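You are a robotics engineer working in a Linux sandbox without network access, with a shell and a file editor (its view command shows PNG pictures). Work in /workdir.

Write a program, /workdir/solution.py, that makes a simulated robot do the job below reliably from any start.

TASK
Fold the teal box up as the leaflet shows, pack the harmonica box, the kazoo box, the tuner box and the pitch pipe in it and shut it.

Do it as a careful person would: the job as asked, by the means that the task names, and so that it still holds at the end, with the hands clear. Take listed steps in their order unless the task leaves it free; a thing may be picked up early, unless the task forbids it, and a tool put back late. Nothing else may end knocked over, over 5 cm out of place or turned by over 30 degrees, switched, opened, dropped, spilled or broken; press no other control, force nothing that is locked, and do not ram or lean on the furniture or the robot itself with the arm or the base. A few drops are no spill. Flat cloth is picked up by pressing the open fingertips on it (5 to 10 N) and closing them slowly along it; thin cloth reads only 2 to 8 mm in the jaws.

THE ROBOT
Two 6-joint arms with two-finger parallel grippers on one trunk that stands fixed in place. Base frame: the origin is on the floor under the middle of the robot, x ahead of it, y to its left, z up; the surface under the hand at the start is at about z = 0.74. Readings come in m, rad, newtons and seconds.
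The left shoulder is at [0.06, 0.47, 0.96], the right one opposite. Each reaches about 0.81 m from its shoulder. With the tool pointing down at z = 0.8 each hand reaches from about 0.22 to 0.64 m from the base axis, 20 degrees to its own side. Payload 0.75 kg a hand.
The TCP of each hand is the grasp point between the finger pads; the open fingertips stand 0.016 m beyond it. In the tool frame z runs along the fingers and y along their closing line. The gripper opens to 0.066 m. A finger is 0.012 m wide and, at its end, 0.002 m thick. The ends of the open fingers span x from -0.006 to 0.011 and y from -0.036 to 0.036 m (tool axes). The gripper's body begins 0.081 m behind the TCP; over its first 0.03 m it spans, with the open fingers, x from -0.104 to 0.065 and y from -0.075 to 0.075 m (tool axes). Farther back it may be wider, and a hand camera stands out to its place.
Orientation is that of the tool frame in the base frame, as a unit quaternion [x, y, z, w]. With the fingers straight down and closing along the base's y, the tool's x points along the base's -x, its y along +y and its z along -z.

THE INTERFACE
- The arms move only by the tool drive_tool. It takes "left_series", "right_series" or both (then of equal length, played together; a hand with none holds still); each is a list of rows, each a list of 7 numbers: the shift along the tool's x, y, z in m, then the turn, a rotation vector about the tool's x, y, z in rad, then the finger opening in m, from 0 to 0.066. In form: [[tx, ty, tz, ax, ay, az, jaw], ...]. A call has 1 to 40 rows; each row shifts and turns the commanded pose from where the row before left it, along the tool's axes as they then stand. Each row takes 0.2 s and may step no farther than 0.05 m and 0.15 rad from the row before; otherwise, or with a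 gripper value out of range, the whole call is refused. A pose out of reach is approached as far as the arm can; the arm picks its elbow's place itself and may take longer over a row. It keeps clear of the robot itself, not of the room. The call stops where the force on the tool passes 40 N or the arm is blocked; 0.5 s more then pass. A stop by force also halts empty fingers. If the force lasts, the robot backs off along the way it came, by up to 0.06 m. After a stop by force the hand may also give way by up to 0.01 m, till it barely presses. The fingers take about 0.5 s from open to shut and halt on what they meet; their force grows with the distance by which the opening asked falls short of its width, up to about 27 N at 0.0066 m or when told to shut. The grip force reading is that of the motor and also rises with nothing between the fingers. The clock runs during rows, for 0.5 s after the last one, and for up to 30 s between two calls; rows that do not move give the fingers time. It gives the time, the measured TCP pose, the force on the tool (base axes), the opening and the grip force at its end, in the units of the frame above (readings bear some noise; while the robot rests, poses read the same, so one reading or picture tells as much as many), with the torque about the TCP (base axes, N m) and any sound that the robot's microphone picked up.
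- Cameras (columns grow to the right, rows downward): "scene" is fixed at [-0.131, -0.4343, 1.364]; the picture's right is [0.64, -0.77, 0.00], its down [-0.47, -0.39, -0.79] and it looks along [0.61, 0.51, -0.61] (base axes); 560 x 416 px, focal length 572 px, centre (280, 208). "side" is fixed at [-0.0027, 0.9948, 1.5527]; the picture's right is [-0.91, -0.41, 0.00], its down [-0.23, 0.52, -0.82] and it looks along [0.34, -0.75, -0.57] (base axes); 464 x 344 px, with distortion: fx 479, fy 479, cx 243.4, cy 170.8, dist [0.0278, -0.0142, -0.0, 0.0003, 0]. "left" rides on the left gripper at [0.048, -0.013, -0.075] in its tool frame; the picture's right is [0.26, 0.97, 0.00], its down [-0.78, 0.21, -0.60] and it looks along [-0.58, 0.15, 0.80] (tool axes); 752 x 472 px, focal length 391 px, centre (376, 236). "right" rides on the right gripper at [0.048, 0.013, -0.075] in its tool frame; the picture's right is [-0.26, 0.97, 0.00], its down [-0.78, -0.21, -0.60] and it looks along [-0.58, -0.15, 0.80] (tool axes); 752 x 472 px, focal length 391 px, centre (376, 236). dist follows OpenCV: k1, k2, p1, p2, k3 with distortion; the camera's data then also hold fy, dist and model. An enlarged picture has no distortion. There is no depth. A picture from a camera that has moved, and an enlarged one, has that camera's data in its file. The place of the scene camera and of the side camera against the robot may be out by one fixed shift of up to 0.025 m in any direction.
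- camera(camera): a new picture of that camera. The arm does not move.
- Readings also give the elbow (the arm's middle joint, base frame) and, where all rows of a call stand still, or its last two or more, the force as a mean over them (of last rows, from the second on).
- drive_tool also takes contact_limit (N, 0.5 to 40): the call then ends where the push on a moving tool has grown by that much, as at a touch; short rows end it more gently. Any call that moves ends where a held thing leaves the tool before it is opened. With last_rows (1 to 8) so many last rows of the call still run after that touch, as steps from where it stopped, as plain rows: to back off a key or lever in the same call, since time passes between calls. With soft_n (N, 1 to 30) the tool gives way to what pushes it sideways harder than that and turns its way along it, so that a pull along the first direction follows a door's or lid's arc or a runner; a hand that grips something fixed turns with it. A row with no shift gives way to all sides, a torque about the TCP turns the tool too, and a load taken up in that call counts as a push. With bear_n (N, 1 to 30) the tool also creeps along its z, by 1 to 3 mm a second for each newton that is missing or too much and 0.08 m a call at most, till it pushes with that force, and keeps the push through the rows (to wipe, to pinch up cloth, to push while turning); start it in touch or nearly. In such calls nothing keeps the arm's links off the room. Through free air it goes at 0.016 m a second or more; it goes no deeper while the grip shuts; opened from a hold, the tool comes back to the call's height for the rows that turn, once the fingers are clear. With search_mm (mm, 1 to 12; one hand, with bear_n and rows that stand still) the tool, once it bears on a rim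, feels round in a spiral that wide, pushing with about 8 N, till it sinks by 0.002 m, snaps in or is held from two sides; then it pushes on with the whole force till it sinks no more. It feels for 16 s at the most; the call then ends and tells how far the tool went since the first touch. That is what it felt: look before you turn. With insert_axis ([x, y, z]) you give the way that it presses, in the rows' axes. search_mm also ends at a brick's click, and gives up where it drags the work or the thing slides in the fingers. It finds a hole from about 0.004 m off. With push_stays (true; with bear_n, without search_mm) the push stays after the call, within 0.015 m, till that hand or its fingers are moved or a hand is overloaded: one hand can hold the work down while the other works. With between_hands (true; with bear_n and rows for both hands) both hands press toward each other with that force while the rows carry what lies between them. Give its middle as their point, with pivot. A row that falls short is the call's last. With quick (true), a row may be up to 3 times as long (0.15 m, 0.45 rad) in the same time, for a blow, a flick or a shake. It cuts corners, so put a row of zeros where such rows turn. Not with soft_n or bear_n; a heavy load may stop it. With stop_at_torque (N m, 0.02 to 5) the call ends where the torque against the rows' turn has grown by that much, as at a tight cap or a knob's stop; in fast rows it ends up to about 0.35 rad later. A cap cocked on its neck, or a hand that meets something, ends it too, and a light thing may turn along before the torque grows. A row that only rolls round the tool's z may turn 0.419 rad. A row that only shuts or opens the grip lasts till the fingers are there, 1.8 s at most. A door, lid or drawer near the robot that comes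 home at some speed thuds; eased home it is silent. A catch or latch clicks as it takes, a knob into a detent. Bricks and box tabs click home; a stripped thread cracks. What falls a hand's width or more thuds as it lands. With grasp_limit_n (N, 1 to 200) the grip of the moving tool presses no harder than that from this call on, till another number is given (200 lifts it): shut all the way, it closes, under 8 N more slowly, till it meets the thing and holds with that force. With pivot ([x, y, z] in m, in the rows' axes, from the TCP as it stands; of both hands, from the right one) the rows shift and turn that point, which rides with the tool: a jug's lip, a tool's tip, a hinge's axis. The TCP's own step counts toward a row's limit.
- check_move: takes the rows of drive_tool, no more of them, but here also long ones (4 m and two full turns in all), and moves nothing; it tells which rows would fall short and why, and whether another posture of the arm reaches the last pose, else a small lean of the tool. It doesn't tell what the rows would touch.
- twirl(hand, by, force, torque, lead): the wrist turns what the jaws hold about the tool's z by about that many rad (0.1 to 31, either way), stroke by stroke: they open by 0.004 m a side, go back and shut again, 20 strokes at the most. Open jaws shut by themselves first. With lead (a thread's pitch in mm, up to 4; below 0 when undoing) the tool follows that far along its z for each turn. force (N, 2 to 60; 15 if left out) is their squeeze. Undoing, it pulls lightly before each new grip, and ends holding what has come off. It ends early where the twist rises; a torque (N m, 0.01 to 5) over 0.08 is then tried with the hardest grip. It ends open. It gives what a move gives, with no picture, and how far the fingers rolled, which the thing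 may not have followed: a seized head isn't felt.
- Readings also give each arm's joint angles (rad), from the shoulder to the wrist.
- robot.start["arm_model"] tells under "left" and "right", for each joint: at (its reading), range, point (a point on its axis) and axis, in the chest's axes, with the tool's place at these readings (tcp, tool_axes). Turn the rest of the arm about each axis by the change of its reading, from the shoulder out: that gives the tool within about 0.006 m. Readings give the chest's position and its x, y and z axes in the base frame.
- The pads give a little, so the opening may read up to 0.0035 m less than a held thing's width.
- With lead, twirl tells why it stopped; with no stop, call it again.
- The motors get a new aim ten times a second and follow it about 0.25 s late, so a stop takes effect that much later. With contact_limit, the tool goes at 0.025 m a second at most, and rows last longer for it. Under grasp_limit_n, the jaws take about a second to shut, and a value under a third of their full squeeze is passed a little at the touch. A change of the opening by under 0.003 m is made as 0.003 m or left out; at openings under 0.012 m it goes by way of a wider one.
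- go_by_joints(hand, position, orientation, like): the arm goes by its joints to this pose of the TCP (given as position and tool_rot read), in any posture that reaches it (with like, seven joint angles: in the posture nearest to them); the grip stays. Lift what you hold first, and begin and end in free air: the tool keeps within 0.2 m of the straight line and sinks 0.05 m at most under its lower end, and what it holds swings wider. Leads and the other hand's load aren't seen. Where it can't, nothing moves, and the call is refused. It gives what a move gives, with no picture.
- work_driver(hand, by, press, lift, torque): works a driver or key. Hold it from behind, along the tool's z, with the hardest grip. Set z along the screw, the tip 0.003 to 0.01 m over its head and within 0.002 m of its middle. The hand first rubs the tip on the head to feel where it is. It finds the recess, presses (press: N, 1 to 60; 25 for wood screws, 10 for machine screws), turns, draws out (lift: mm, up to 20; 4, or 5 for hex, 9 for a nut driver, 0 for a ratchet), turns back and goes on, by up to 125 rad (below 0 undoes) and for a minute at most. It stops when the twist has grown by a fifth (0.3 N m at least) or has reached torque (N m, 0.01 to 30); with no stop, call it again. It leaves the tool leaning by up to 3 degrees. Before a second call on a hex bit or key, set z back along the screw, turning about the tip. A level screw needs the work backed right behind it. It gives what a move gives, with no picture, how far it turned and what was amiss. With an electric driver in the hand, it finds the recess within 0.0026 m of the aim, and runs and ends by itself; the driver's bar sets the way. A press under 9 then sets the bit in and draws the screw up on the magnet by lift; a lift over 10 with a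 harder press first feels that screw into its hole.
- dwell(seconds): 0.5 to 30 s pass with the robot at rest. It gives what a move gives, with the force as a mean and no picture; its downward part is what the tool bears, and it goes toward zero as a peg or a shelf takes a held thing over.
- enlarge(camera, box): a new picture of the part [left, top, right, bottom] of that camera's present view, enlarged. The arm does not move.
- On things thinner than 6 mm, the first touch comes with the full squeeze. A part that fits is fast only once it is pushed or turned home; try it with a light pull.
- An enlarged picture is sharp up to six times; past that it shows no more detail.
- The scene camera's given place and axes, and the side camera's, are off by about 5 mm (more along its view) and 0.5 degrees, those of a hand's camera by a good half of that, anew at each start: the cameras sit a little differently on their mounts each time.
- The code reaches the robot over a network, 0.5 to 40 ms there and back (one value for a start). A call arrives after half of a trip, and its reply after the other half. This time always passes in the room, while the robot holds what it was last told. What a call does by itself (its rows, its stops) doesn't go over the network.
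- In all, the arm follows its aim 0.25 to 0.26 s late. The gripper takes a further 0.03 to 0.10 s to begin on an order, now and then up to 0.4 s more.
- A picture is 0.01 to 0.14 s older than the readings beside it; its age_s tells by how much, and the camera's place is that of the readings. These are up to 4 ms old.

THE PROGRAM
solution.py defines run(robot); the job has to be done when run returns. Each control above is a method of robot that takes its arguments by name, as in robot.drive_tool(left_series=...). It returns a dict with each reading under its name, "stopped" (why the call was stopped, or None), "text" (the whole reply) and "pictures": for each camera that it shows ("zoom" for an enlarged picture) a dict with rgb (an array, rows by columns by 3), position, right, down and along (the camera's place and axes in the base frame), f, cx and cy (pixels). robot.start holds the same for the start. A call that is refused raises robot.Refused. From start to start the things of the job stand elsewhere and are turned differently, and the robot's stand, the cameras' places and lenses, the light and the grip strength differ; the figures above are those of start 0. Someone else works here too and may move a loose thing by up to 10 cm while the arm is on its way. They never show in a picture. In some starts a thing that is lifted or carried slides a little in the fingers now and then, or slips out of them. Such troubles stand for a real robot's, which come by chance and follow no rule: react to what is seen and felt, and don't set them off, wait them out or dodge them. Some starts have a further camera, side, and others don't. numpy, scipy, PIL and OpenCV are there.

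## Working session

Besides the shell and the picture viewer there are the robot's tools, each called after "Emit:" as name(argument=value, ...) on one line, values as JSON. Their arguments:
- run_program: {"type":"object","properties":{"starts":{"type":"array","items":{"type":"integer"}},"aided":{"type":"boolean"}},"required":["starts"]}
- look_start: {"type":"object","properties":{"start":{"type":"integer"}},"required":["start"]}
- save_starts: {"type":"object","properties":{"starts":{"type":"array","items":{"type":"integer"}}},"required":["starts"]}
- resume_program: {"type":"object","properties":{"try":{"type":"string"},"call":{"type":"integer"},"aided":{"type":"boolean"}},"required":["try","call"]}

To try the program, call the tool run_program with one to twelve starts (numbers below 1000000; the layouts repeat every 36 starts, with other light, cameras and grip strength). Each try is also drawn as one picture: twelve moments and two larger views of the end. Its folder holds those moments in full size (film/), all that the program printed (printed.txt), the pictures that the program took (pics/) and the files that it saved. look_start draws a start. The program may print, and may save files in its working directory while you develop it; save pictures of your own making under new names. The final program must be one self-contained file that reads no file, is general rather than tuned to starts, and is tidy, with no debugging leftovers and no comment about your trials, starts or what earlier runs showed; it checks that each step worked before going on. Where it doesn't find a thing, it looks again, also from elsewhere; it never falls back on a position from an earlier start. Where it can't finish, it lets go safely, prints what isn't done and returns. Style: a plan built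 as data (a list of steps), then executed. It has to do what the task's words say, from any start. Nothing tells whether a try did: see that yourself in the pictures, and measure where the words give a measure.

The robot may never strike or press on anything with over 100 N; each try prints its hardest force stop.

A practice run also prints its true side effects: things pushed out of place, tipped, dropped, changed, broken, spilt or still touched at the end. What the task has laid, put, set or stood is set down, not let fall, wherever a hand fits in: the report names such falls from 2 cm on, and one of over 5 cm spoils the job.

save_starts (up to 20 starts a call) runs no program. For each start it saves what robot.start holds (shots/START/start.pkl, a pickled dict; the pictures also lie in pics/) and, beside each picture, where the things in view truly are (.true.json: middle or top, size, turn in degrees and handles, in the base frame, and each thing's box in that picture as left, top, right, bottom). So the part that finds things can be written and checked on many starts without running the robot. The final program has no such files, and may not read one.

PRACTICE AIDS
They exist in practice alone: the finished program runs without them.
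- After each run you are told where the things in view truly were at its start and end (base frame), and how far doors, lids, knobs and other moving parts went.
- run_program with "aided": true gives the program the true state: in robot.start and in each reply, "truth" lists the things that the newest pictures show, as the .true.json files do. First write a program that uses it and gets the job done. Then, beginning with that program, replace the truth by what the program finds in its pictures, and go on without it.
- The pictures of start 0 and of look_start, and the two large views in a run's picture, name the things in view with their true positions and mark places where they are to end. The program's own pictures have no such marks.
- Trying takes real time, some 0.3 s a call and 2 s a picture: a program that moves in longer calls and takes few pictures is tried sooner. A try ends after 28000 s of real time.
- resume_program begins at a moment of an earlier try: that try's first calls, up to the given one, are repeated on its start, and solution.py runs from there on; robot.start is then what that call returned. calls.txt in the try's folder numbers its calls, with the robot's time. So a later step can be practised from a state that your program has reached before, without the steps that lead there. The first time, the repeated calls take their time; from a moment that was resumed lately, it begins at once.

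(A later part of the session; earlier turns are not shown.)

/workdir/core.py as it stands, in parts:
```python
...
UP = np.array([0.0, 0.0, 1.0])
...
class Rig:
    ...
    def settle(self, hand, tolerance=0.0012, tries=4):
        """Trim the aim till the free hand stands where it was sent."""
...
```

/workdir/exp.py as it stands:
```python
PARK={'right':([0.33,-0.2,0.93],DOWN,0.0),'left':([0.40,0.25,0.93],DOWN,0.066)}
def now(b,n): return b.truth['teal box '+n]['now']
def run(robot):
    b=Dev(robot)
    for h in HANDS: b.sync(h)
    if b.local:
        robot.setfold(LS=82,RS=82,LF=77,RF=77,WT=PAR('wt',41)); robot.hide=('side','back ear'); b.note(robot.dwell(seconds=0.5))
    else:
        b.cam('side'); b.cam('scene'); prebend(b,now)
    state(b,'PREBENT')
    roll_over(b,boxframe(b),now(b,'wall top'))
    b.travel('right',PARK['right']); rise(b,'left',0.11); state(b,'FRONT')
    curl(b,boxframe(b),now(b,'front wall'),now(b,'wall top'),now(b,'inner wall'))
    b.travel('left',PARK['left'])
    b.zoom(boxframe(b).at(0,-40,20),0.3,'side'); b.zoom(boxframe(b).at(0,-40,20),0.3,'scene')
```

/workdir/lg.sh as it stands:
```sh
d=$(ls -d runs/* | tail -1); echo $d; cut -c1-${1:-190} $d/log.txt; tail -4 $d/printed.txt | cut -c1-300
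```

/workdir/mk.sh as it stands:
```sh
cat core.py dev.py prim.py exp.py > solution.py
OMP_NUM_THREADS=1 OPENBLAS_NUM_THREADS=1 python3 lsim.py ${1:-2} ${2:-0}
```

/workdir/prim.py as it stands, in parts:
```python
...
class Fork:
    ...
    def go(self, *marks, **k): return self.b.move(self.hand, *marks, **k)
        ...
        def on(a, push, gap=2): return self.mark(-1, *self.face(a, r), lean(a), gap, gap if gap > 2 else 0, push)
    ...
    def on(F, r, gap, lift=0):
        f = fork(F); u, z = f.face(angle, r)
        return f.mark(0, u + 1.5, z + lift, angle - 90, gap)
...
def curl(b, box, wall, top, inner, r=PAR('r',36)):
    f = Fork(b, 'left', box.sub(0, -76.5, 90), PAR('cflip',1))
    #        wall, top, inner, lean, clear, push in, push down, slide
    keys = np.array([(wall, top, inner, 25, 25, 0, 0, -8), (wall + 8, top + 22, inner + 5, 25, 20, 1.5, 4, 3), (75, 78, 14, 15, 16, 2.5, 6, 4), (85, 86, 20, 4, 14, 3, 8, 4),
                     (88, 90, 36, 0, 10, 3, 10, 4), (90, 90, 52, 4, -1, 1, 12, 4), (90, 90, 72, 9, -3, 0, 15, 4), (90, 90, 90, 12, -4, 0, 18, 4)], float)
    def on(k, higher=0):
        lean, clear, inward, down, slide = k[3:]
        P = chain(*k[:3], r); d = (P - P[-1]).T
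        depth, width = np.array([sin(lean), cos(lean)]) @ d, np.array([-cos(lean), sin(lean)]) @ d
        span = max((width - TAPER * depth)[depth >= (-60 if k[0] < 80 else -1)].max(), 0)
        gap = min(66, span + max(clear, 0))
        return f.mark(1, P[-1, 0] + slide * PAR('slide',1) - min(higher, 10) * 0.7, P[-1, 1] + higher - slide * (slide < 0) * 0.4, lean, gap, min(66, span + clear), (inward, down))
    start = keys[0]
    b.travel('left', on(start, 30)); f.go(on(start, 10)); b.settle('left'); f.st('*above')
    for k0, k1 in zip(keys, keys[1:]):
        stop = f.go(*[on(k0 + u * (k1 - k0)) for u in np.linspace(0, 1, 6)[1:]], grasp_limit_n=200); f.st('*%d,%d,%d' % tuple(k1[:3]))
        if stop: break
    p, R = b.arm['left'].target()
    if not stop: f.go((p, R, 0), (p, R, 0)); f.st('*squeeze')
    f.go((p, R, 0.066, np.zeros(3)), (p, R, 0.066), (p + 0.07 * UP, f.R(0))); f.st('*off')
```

View /workdir/tmp/l.png

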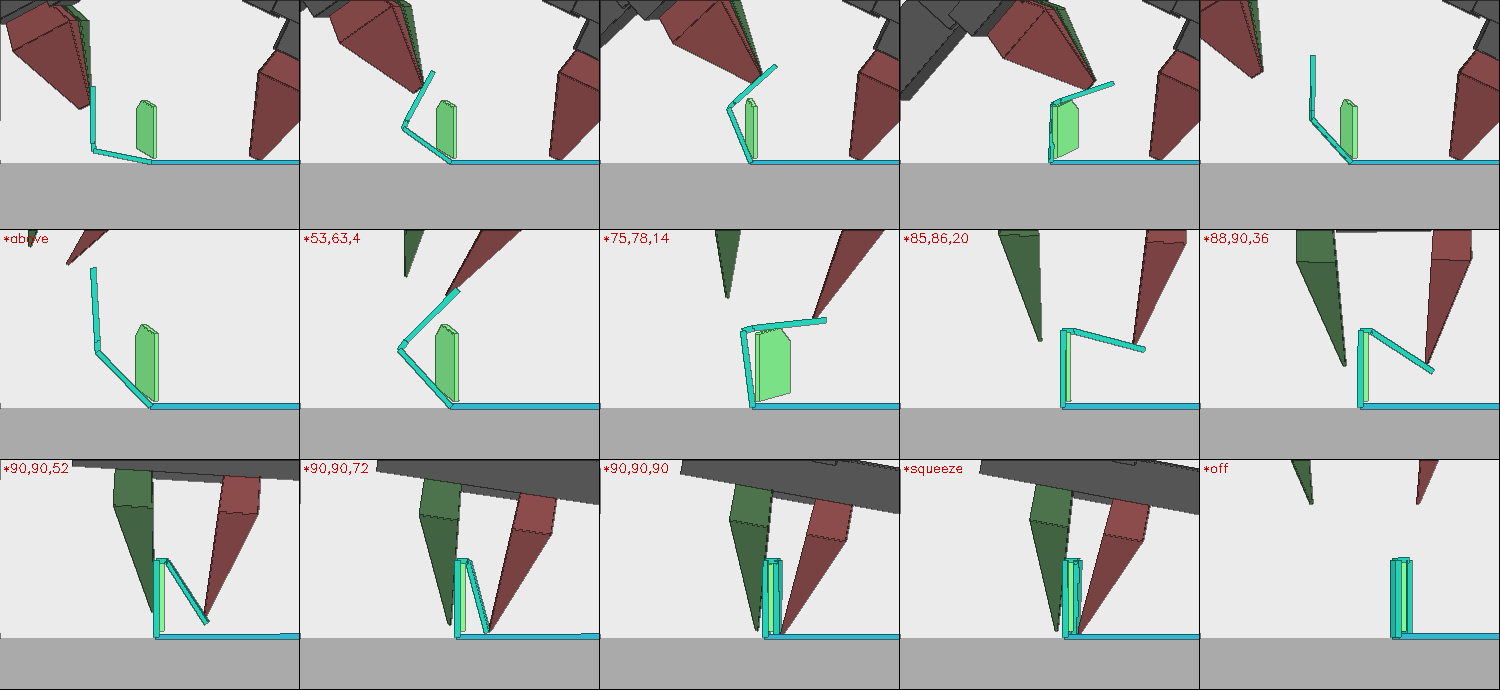

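```bash
cd /workdir && python3 - <<'E'
s=open('prim.py').read()
s=s.replace("P[-1, 1] + higher - slide * (slide < 0) * 0.4, lean, gap","P[-1, 1] + higher + min(slide, 0) * 0.4, lean, gap").replace("(wall, top, inner, 25, 25, 0, 0, -8)","(wall, top, inner, 25, 25, 0, 0, -12)")
s=s.replace("f.go(on(start, 10)); b.settle('left')","f.go(on(start, 2)); b.settle('left')").replace("(wall + 8, top + 22, inner + 5, 25, 20, 1.5, 4, 3)","(wall + 8, top + 22, inner + 5, 25, 20, 1.5, 4, 0)")
s=s.replace("f.go((p, R, 0.066, np.zeros(3)), (p, R, 0.066),","f.go((p + 0.004 * UP, R, None, np.zeros(3)), (None, R, 0.066), (None, R, 0.066),")
open('prim.py','w').write(s)
E
BOX="(0.375,0.18,0)" sh mk.sh | cut -c1-150 | tail -12
```

```text
34.3 FRONT box 375,180,0  LS=82 RS=82 FW=46 LF=79 RF=79 WT=41 
40.2 *above box 375,180,0  LS=82 RS=82 FW=41 LF=78 RF=78 WT=46 IW=2 out -74.3,87.1 in -51.9,76.6 gap 24.7 grip 0.0 F 0,2,13
41.7 *53,63,4 box 375,180,0  LS=81 RS=81 FW=55 LF=81 RF=81 WT=74 IW=8 out -27.4,80.0 in -2.3,68.7 gap 27.5 grip 0.0 F -9,-8,0
43.2 *75,78,14 box 375,183,0  LS=84 RS=84 FW=89 LF=110 RF=110 WT=74 IW=9 out -16.2,71.5 in 37.0,57.7 gap 54.9 grip 0.0 F 7,8,16
44.7 *85,86,20 box 375,196,0  LS=91 RS=91 FW=90 LF=101 RF=101 WT=90 IW=14 out -5.7,46.8 in 52.1,43.9 gap 57.9 grip 0.0 F 10,9,22
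46.2 *88,90,36 box 375,196,0  LS=91 RS=91 FW=90 LF=90 RF=90 WT=96 IW=34 out 1.4,25.3 in 51.9,26.6 gap 50.5 grip 0.0 F 9,8,20
47.7 *90,90,52 box 375,193,0  LS=91 RS=91 FW=90 LF=90 RF=90 WT=95 IW=55 out 11.3,12.5 in 42.8,11.0 gap 31.5 grip 2.6 F -5,-5,12
49.2 *90,90,72 box 374,194,0  LS=91 RS=91 FW=90 LF=90 RF=90 WT=94 IW=68 out 10.5,6.3 in 35.4,3.3 gap 25.1 grip 9.6 F -5,-7,14
50.7 *90,90,90 box 374,193,0  LS=91 RS=91 FW=91 LF=90 RF=90 WT=93 IW=69 out 9.3,7.5 in 35.3,3.3 gap 26.3 grip 22.0 F 2,-2,22
52.2 *squeeze box 374,193,0  LS=91 RS=91 FW=91 LF=90 RF=90 WT=93 IW=69 out 9.2,7.5 in 35.1,3.3 gap 26.3 grip 22.0 F 2,-1,22
54.9 *off box 376,196,0  LS=84 RS=84 FW=47 LF=82 RF=82 WT=49 IW=35 out -21.4,80.8 in 44.6,81.1 gap 66.0 grip 0.0 F -1,-1,-9
sim 56s real 11s
```

Emit:
resume_program(try="028_start2", call=312, aided=true)

```text
start 2: the program ran to its end; ended at 446 s after 150 calls; force stops 0; side effects: rec case was pushed out of place; rec rest was pushed out of place; picture: runs/029_start2/film.png
truly, at the start (base frame, m): teal box middle [0.399, 0.106, 0.741], turned 19.0 degrees; harmonica box middle [0.383, -0.19, 0.759], turned -88.0 degrees; teal box inside top [0.398, 0.107, 0.743], turned 19.0 degrees; kazoo box middle [0.456, -0.186, 0.759], turned -85.0 degrees; tuner box middle [0.309, -0.195, 0.759], turned -91.0 degrees; pitch pipe middle [0.533, -0.181, 0.757], turned -86.0 degrees; goods board middle [0.423, -0.188, 0.744], turned -86.0 degrees; teal box left side middle [0.285, 0.066, 0.741], turned to 0.0 degrees (shut 90.0, open 0.0); teal box left front ear middle [0.318, -0.031, 0.741], turned to -0.0 degrees (shut 90.0, open 0.0); teal box left back ear middle [0.252, 0.161, 0.741], turned to 0.0 degrees (shut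 90.0, open 0.0); teal box inner wall middle [0.449, -0.041, 0.741], turned to -0.0 degrees (shut 90.0, open 0.0); teal box front wall middle [0.432, 0.01, 0.741], turned to -0.0 degrees (shut 90.0, open 0.0); teal box wall top middle [0.441, -0.016, 0.741], turned to -0.0 degrees (shut 90.0, open 0.0); teal box back wall middle [0.366, 0.201, 0.741], turned to -0.0 degrees (shut 90.0, open 0.0); teal box left lid wing middle [0.229, 0.258, 0.741], turned to 0.0 degrees (shut 90.0, open 0.0); teal box lid middle [0.334, 0.291, 0.741], turned to 0.0 degrees (shut 90.0, open 0.0)
truly, at the end (base frame, m): teal box middle [0.378, 0.233, 0.742], turned -2.0 degrees; harmonica box middle [0.383, -0.19, 0.759], turned -88.0 degrees; teal box inside top [0.378, 0.234, 0.743], turned -2.0 degrees; kazoo box middle [0.456, -0.186, 0.759], turned -85.0 degrees; tuner box middle [0.309, -0.195, 0.759], turned -91.0 degrees; pitch pipe middle [0.533, -0.181, 0.757], turned -86.0 degrees; teal box right side middle [0.48, 0.229, 0.765], turned to 75.7 degrees (shut 90.0, open 0.0); teal box right front ear middle [0.45, 0.15, 0.772], turned to 76.9 degrees (shut 90.0, open 0.0); teal box right back ear middle [0.484, 0.33, 0.765], turned to -0.9 degrees (shut 90.0, open 0.0); teal box back wall middle [0.381, 0.333, 0.742], turned to -0.1 degrees (shut 90.0, open 0.0); teal box left side middle [0.276, 0.236, 0.765], turned to 75.7 degrees (shut 90.0, open 0.0); teal box left front ear middle [0.301, 0.155, 0.772], turned to 76.9 degrees (shut 90.0, open 0.0); goods board middle [0.423, -0.188, 0.744], turned -86.0 degrees; teal box inner wall middle [0.375, 0.138, 0.745], turned to 24.3 degrees (shut 90.0, open 0.0); teal box left back ear middle [0.275, 0.336, 0.764], turned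 to -7.8 degrees (shut 90.0, open 0.0); teal box front wall middle [0.375, 0.132, 0.742], turned to 0.0 degrees (shut 90.0, open 0.0)
truly, parts that move: teal box left side turns from 90 (shut) to 0 (open) degrees: 0 at the start, 0 to 82 on the way, 75.7 at the end; teal box left front ear turns from 90 (shut) to 0 (open) degrees: -0 at the start, -0 to 109.6 on the way, 76.9 at the end; teal box left back ear turns from 90 (shut) to 0 (open) degrees: 0 at the start, -7.9 to 0 on the way, -7.8 at the end; teal box inner wall turns from 90 (shut) to 0 (open) degrees: -0 at the start, -1.3 to 25.4 on the way, 24.3 at the end; teal box front wall turns from 90 (shut) to 0 (open) degrees: -0 at the start, -0.5 to 13.2 on the way, 0 at the end; teal box wall top turns from 90 (shut) to 0 (open) degrees: -0 at the start, -0.2 to 157.7 on the way, 154.8 at the end; teal box back wall turns from 90 (shut) to 0 (open) degrees: -0 at the start, -0.2 to 0.1 on the way, -0.1 at the end; teal box left lid wing turns from 90 (shut) to 0 (open) degrees: 0 at the start, 0 to 0 on the way, 0 at the end
```

```bash
cd /workdir && sh lg.sh 170 | grep -v -E ' (stand|touch|\*fold [0-9]+) box' | sed 's/LB=[-0-9?]* //; s/RB=[-0-9?]* //'
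```

```text
runs/029_start2
320.0 rest box 378,181,-2  LS=82 RS=81 LF=77 RF=77 WT=7 IW=-1 out -60.4,20.4 in 3.4,15.2 gap 64.0 grip 0.1 F 0,-1,-8
335.0 rest box 378,182,-2  LS=82 RS=81 LF=77 RF=77 WT=14 IW=-1 out -61.7,22.9 in -0.1,11.8 gap 62.5 grip 0.1 F -3,-3,-8
354.0 rest box 378,182,-2  LS=82 RS=81 LF=77 RF=77 WT=21 out -65.5,22.3 in -1.2,14.2 gap 64.8 grip 0.0 F -2,-1,-9
370.6 rest box 376,184,-2  LS=82 RS=81 LF=77 RF=77 WT=28 IW=1 out -51.7,17.2 in 9.5,9.8 gap 61.7 grip 0.0 F -1,-1,-8
386.6 rest box 374,188,-2  LS=82 RS=81 LF=77 RF=77 WT=36 IW=1 out -49.6,14.9 in 11.8,11.5 gap 61.5 grip 0.1 F -1,-0,-8
388.2 PREBENT box 374,188,-2  LS=82 RS=81 LF=77 RF=77 WT=36 IW=1 
404.8 wedge box 375,187,-2  LS=82 RS=81 LF=77 RF=77 WT=35 IW=1  tip -36.9 -172.5 15.0 F -10 -19 8
406.6 up 20 box 375,187,-2  LS=82 RS=81 FW=13 LF=77 RF=77 WT=67 IW=7  tip -33.0 -131.3 51.7 F -7 -15 2
408.5 up 44 box 375,187,-2  LS=82 RS=81 LF=77 RF=77 WT=37  tip -38.1 -100.7 69.0 F -5 -11 4
410.3 up 68 box 375,187,-2  LS=82 RS=81 LF=77 RF=77 WT=37  tip -39.3 -70.8 70.5 F -7 -11 6
412.1 up 93 box 375,187,-2  LS=82 RS=81 LF=77 RF=77 WT=37  tip -39.9 -41.8 64.4 F -6 -11 6
414.7 front up box 375,187,-2  LS=82 RS=81 LF=77 RF=77 WT=37 
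421.6 FRONT box 374,187,-2  LS=82 RS=81 LF=77 RF=77 WT=37 
429.2 *above box 377,194,-2  LS=82 RS=81 LF=77 RF=77 WT=28 IW=-1 out -118.3,32.2 in -95.8,21.7 gap 24.8 grip 0.0 F -13,-11,-8
430.7 *8,58,4 box 375,223,-2  LS=82 RS=81 LF=77 RF=77 WT=43 IW=2 out -76.3,43.4 in -57.1,34.9 gap 21.0 grip 0.1 F -12,-10,-7
432.5 *75,78,14 box 375,254,-2  LS=82 RS=81 FW=4 LF=77 RF=77 WT=106 IW=11 out -15.0,60.8 in 38.8,48.0 gap 55.3 grip 0.1 F -9,-8,-2
434.2 *85,86,20 box 376,262,-2  LS=82 RS=81 LF=82 RF=82 WT=128 IW=9 out -3.0,35.8 in 55.3,33.8 gap 58.3 grip 0.0 F 7,9,4
435.8 *88,90,36 box 376,262,-2  LS=82 RS=81 LF=93 RF=93 WT=149 IW=8 out 7.8,16.7 in 58.9,18.8 gap 51.2 grip 0.4 F 8,8,7
437.3 *90,90,52 box 376,261,-2  LS=82 RS=81 LF=102 RF=101 WT=158 IW=9 out 16.5,10.3 in 48.3,9.2 gap 31.8 grip 1.9 F -3,-4,11
438.9 *90,90,72 box 379,251,-2  LS=82 RS=81 LF=109 RF=108 WT=156 IW=18 out 15.6,10.6 in 38.9,7.6 gap 23.5 grip 1.9 F 2,-2,20
440.5 *90,90,90 box 380,242,-2  LS=81 RS=81 LF=110 RF=77 WT=155 IW=25 out 18.7,7.7 in 30.0,5.7 gap 11.5 grip 2.2 F 5,-0,27
442.1 *squeeze box 380,235,-1  LS=80 RS=81 LF=77 RF=77 WT=154 IW=25 out 23.4,5.5 in 23.4,5.5 gap 0.0 grip 16.3 F 4,-0,22
444.6 *off box 378,233,-2  LS=76 RS=76 LF=77 RF=77 WT=155 IW=24 out -21.3,85.8 in 44.7,85.6 gap 66.0 grip 0.0 F -0,-2,-7
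```

```bash
cd /workdir && ls && wc -l core.py dev.py prim.py exp.py lsim.py vis0.py
```

```text
an1.py
an2.py
an3.py
an4.py
an5.py
core.py
dev.py
eartab.py
exp.py
exp_side.py
fake.py
last.sh
lg.sh
lib0.py
lsim.py
mk.sh
mont.py
old_prim_sweep.py
outl.py
pics
prim.py
reach.py
rect.py
runs
shots
solution.py
start0
tmp
top.py
vis0.py
  243 core.py
   55 dev.py
  210 prim.py
   15 exp.py
  207 lsim.py
   49 vis0.py
  779 total
```

```bash
cd /workdir && cat core.py dev.py
```

```text
import numpy as np
from scipy.spatial.transform import Rotation as Rot

HANDS = ('left', 'right')
UP = np.array([0.0, 0.0, 1.0])
DOWN = np.diag([-1.0, 1.0, -1.0])
OPEN = 0.066
JOINTS = [0, 1, 3, 4, 5, 6]


def turn(v):
    v = np.asarray(v, float)
    a = np.sqrt(v @ v)
    if a < 1e-12:
        return np.eye(3)
    x, y, z = v / a
    K = np.array([[0, -z, y], [z, 0, -x], [-y, x, 0]])
    return np.eye(3) + np.sin(a) * K + (1 - np.cos(a)) * K @ K


def turn_of(R):
    return Rot.from_matrix(R).as_rotvec()


def unit(v):
    v = np.asarray(v, float)
    return v / np.linalg.norm(v)


def Rx(deg):
    return turn([np.radians(deg), 0, 0])


def Ry(deg):
    return turn([0, np.radians(deg), 0])


def Rz(deg):
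    return turn([0, 0, np.radians(deg)])


def halves(row):
    shift, spin = np.array(row[:3]) / 2, np.array(row[3:6]) / 2
    return [[float(x) for x in np.r_[t, spin, row[6]]] for t in (shift, turn(spin).T @ shift)]


class Unreachable(Exception):
    pass


class Arm:
    """Kinematics of one arm, and the aims that bring it to a pose in spite of its friction."""
    GIVE = np.array([6.5, 3.6, 4.2, 15, 15, 50]) / 1000
    MAX_REACH = 0.596

    def __init__(self, name, start):
        model, chest = start['arm_model'][name], np.array(start['chest position'])
        self.name = name
        self.q0 = np.array(model['at'])[JOINTS]
        self.points = np.array(model['point'])[JOINTS] + chest
        self.axes = np.array([unit(model['axis'][j]) for j in JOINTS])
        self.limits = np.array(model['range'])[JOINTS]
        self.p0 = np.array(model['tcp']) + chest
        self.R0 = Rot.from_matrix(np.array(model['tool_axes']).T).as_matrix()
        self.shoulder = self.points[1]
        self.offset = np.zeros(6)
        self.q = self.q0.copy()
        self.goal = self.q0.copy()
        self.aim = self.fk(self.q0)
        self.sense = np.zeros(6)
        self.trim = np.zeros(6)
        self.push = np.zeros(3)
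        self.jaw = self.jaw_sent = OPEN

    def chain(self, q):
        R, t, axes, points = np.eye(3), np.zeros(3), [], []
        for axis, point, angle in zip(self.axes, self.points, q - self.q0):
            axes.append(R @ axis)
            points.append(R @ point + t)
            r = turn(axis * angle)
            t, R = t + R @ (point - r @ point), R @ r
        return R @ self.p0 + t, R @ self.R0, np.array(axes), np.array(points)

    def fk(self, q):
        return self.chain(q)[:2]

    def jacobian(self, q):
        p, R, axes, points = self.chain(q)
        return p, R, np.vstack([np.cross(axes, p - points).T, axes.T])

    def ik(self, p, R, q):
        if np.linalg.norm(p - 0.2 * R[:, 2] - self.shoulder) > self.MAX_REACH:
            raise Unreachable('%s arm: too far' % self.name)
        q = np.array(q, float)
        for _ in range(60):
            p1, R1, J = self.jacobian(q)
            e = np.r_[p - p1, turn_of(R @ R1.T)]
            if np.abs(e).max() < 2e-5:
                if (q < self.limits[:, 0] + 0.04).any() or (q > self.limits[:, 1] - 0.04).any():
                    raise Unreachable('%s arm: joint at its end %s' % (self.name, q))
                return q
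            d = np.linalg.solve(J.T @ J + 1e-6 * np.eye(6), J.T @ e)
            q += d * min(1, 0.3 / np.abs(d).max())
        raise Unreachable('%s arm: no posture' % self.name)

    def posture(self, p, R):
        """Joint angles for a pose, elbow up and wrist unflipped."""
        d = (p - 0.2 * R[:, 2] - self.shoulder)[:2]
        heading = np.arctan2(d[1], d[0])
        seed = np.array([heading, 0.4, 1.2, 0, 1.5, 0])
        twist = Rot.from_matrix(self.fk(seed)[1].T @ R).as_quat()
        seed[5] = (2 * np.arctan2(twist[2], twist[3]) * np.sign(self.axes[5] @ self.R0[:, 2]) + np.pi) % (2 * np.pi) - np.pi
        return self.ik(p, R, seed) - self.offset

    def pose(self):
        return self.fk(self.q + self.offset)

    def target(self):
        return self.fk(self.goal + self.offset)

    def lag(self, q):
        """Middle and half width of the band in which each joint comes to rest beside its aim."""
        p, R, axes, points = self.chain(q)
        masses = [(0.8, 0.3 * points[1] + 0.7 * points[2]), (0.9, points[3]), (0.7, p - 0.11 * R[:, 2])]
        load = sum(9.81 * m * np.linalg.norm((c - self.shoulder)[:2]) for m, c in masses)
        half = 0.00205 * load
        return np.array([0, 0.004 + half, 0.008, 0, 0, 0]), np.array([0.002, half, 0.008, 0.003, 0.004, 0.0035])

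    def row(self, q, jaw, push):
        """The row that takes the joints on to q while the tool pushes with the force push."""
        self.sense = np.clip(self.sense + (q - self.goal) / 0.002, -1, 1)
        self.goal, self.jaw, self.push = q, jaw, push
        middle, half = self.lag(q)
        torque = self.jacobian(q)[2][:3].T @ push
        sense = self.sense.copy()
        sense[1:3] += (np.sign(torque) - sense)[1:3] * np.clip(-push[2] / 8, 0, 1)
        aim = q - middle + half * sense + self.trim + self.GIVE * torque
        (p0, R0), (p1, R1) = self.aim, self.fk(aim)
        self.aim = p1, R1
        if abs(jaw - self.jaw_sent) >= 0.003 or jaw in (0, OPEN):
            self.jaw_sent = jaw
        return [float(x) for x in np.r_[R0.T @ (p1 - p0), turn_of(R0.T @ R1), self.jaw_sent]]


class Rig:
    def __init__(self, robot):
        self.robot = robot
        self.arm = {h: Arm(h, robot.start) for h in HANDS}
        self.note(robot.start)

    def note(self, reply):
        if 'clock' in reply:
            self.last = reply
            for h, arm in self.arm.items():
                arm.q = np.array(reply[h + '_joint angles'])[JOINTS]
        return reply

    def sync(self, hand, q=None):
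        """Go by the joints, which also makes the commanded pose known again."""
        arm = self.arm[hand]
        q = arm.q if q is None else q
        p, R = arm.fk(q)
        self.note(self.robot.go_by_joints(hand=hand, position=p.tolist(), orientation=Rot.from_matrix(R).as_quat().tolist(),
                                          like=np.insert(q, 2, 0.0).tolist()))
        arm.aim, arm.goal, arm.trim, arm.push = (p, R), arm.q.copy(), np.zeros(6), np.zeros(3)

    def path(self, hand, marks, step=0.025):
        """Joint rows through marks, each (position, rotation, jaw, push); None keeps a value."""
        arm = self.arm[hand]
        (p0, R0), jaw0, push0, q, rows = arm.target(), arm.jaw, arm.push, arm.goal, []
        for mark in marks:
            mark = tuple(mark) + (None,) * (5 - len(mark))
            p, R, jaw, push, pace = (a if m is None else m for m, a in zip(mark, (p0, R0, jaw0, push0, step)))
            p, push, w = np.asarray(p, float), np.asarray(push, float), turn_of(R @ R0.T)
            n = max(1, int(np.ceil(max(np.linalg.norm(p - p0) / pace, np.linalg.norm(w) / min(0.1, pace * 10),
                                       np.linalg.norm(push - push0) / 6))))
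            for u in np.arange(1, n + 1) / n:
                q = arm.ik(p0 + (p - p0) * u, turn(w * u) @ R0, q + arm.offset) - arm.offset
                rows.append((q, jaw0 + (jaw - jaw0) * u, push0 + (push - push0) * u))
            p0, R0, jaw0, push0 = p, R, jaw, push
        return rows

    def play(self, paths, **options):
        n = max(len(rows) for rows in paths.values())
        done = 0
        while done < n:
            before = {h: dict(vars(self.arm[h])) for h in paths}
            series = {h + '_series': [] for h in paths}
            while done < n and max(map(len, series.values())) < 39:
                rows = {h: self.arm[h].row(*way[min(done, len(way) - 1)]) for h, way in paths.items()}
                long = any(np.linalg.norm(r[:3]) > 0.049 or np.linalg.norm(r[3:6]) > 0.149 for r in rows.values())
                for h, r in rows.items():
                    series[h + '_series'] += halves(r) if long else [r]
                done += 1
            verdict = self.robot.check_move(**series)['text']
            if 'short' in verdict:
                for h in paths:
                    vars(self.arm[h]).update(before[h])
                raise Unreachable(verdict)
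            reply = self.note(self.robot.drive_tool(**series, **options))
            if reply['stopped']:
                for h in paths:
                    arm = self.arm[h]
                    arm.aim = arm.fk(arm.q - arm.lag(arm.q)[0])
                    arm.goal, arm.trim, arm.push = arm.q.copy(), np.zeros(6), np.zeros(3)
                return reply['stopped']

    def move(self, hand, *marks, step=0.025, **options):
        return self.play({hand: self.path(hand, marks, step)}, **options)

    def travel(self, hand, mark):
        """Go through free air, joint by joint, to a mark."""
        arm = self.arm[hand]
        q0, q1 = arm.goal, arm.posture(*mark[:2])
        way = [arm.fk(q0 + (q1 - q0) * u) for u in np.linspace(0, 1, 11)]
        n = 1 + int(10 * max(max(np.linalg.norm(b[0] - a[0]) / 0.035, np.linalg.norm(turn_of(b[1] @ a[1].T)) / 0.11)
                             for a, b in zip(way, way[1:])))
        floor, rows = min(way[0][0][2], way[-1][0][2]), []
        for u in np.arange(1, n + 1) / n:
            q = q0 + (q1 - q0) * u
            p, R = arm.fk(q)
            rows.append((arm.ik(np.r_[p[:2], floor], R, q) if p[2] < floor - 0.001 else q, mark[2], np.zeros(3)))
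        return self.play({hand: rows})

    def both(self, left, right, step=0.025):
        return self.play({'left': self.path('left', left, step), 'right': self.path('right', right, step)})

    def settle(self, hand, tolerance=0.0012, tries=4):
        """Trim the aim till the free hand stands where it was sent."""
        arm = self.arm[hand]
        goal = arm.goal.copy()
        for _ in range(tries):
            miss = arm.target()[0] - arm.pose()[0]
            if np.linalg.norm(miss) < tolerance:
                break
            d = goal - arm.q
            d[:3] = np.linalg.solve(arm.jacobian(arm.q)[2][:3, :3], miss)
            d[3:] = 0
            middle, half = arm.lag(goal)
            onward = np.where(np.abs(d) > 0.0012, np.sign(d), arm.sense)
            arm.trim = np.clip(arm.trim + np.where(onward * arm.sense > 0, 0.9, 0.6) * d, -0.02, 0.02)
            arm.sense = onward
            self.play({hand: [(goal, arm.jaw, arm.push)]})
import pickle,os
_P=dict(kv.split('=') for kv in os.environ.get('PAR','').split())
def PAR(k,v): return float(_P.get(k,v))
START=2
LOG=open('log.txt','w')
def log(*a):
    print(*[np.round(x,4) if isinstance(x,(np.ndarray,float)) else x for x in a],file=LOG); LOG.flush()
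CAL2={'left':[-0.4,-1.9,7.1,-4.8,-13.9,-34.4],'right':[-15.6,-10.9,9.9,54.5,-13.2,-9.8]}
class Dev(Rig):
    def __init__(s,robot):
        s.truth={}; s.n=-1; s.hist={}
        if 'arm_model' not in robot.start or robot.start['clock']>0:
            st=pickle.load(open('/workdir/shots/%d/start.pkl'%START,'rb'))
            for k in ('arm_model','chest position'): robot.start[k]=st[k]
            if not robot.start.get('pictures'): robot.start['pictures']=st['pictures']
            s.start_pictures=st['pictures']
        else: s.start_pictures=robot.start['pictures']
        Rig.__init__(s,robot)
        s.local=getattr(robot,'local',False) is True
        if not s.local:
            for h in HANDS: s.arm[h].offset=np.array(CAL2[h])/1000
    def note(s,r):
        s.n+=1
        for t in r.get('truth',[]): s.truth[t['name']]=t
        s.cur={t['name'] for t in r.get('truth',[])}
        if r['stopped']: log('STOP',r['stopped'])
        elif 'clock' in r and not r['text'].strip().split('\n')[-1].startswith(('chest','stops so far')): log('TEXT',r['text'].strip().split('\n')[-1])
        return Rig.note(s,r)
    def cam(s,c,box=None):
        r=s.note(s.robot.enlarge(camera=c,box=[float(x) for x in box]) if box is not None else s.robot.camera(camera=c))
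        return r['pictures']['zoom' if box is not None else c]
    def view(s,P,az,el,size,tag=''):
        if s.local: s.robot.draw(np.array(P),az,el,size,tag)
    def zoom(s,P,size,cam='scene'):
        if s.local: return
        c=s.start_pictures[cam]; d=np.array(P)-c['position']; z=d@c['along']
        u=c['cx']+c['f']*(d@c['right'])/z; v=c['cy']+c['f']*(d@c['down'])/z; w=size*c['f']/z/2
        H,W=c['rgb'].shape[:2]; h=w*H/W; u=np.clip(u,w,W-w); v=np.clip(v,h,H-h)
        return s.cam(cam,[u-w,v-h,u+w,v+h])
class Box:
    def __init__(s,b):
        t=b.truth['teal box']; s.p=np.array([t['centre'][0],t['centre'][1],0.74]); s.R=Rz(t['yaw'])
    def P(s,x,y,z): return s.p+s.R@np.array([x,y,z])/1000
    def inv(s,p): return s.R.T@(p-s.p)*1000
def tipoff(side,j): return np.array([0.002,side*j/2,0.016])
def tcp(P,R,side=0,j=0): return P-R@tipoff(side,j)
def tip(b,h,side=0):
    p,R=b.arm[h].pose(); return p+R@tipoff(side,b.last[h+'_finger_gap'])
SH={'left side':'LS','right side':'RS','front wall':'FW','back wall':'BW','left front ear':'LF','right front ear':'RF','left back ear':'LB','right back ear':'RB','wall top':'WT','inner wall':'IW','lid':'LID','lid flap':'FL','left lid wing':'LW','right lid wing':'RW'}
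def state(b,tag='',h=None,side=0,extra=''):
    t=b.truth['teal box']
    s=' '.join('%s=%.0f%s'%(v,b.truth['teal box '+k]['now'],'' if 'teal box '+k in b.cur else '?') for k,v in SH.items() if 'teal box '+k in b.truth and abs(b.truth['teal box '+k]['now'])>0.6)
    e=extra
    if h: e=' tip %s F %s'%(' '.join('%.1f'%x for x in Box(b).inv(tip(b,h,side))),' '.join('%.0f'%x for x in b.last[h+'_ft_force']))
    log('%.1f'%b.last['clock'],tag,'box %d,%d,%d'%(t['centre'][0]*1000,t['centre'][1]*1000,t['yaw']),'tilt%d'%t['tilt'] if t['tilt'] else '',s,e)
```

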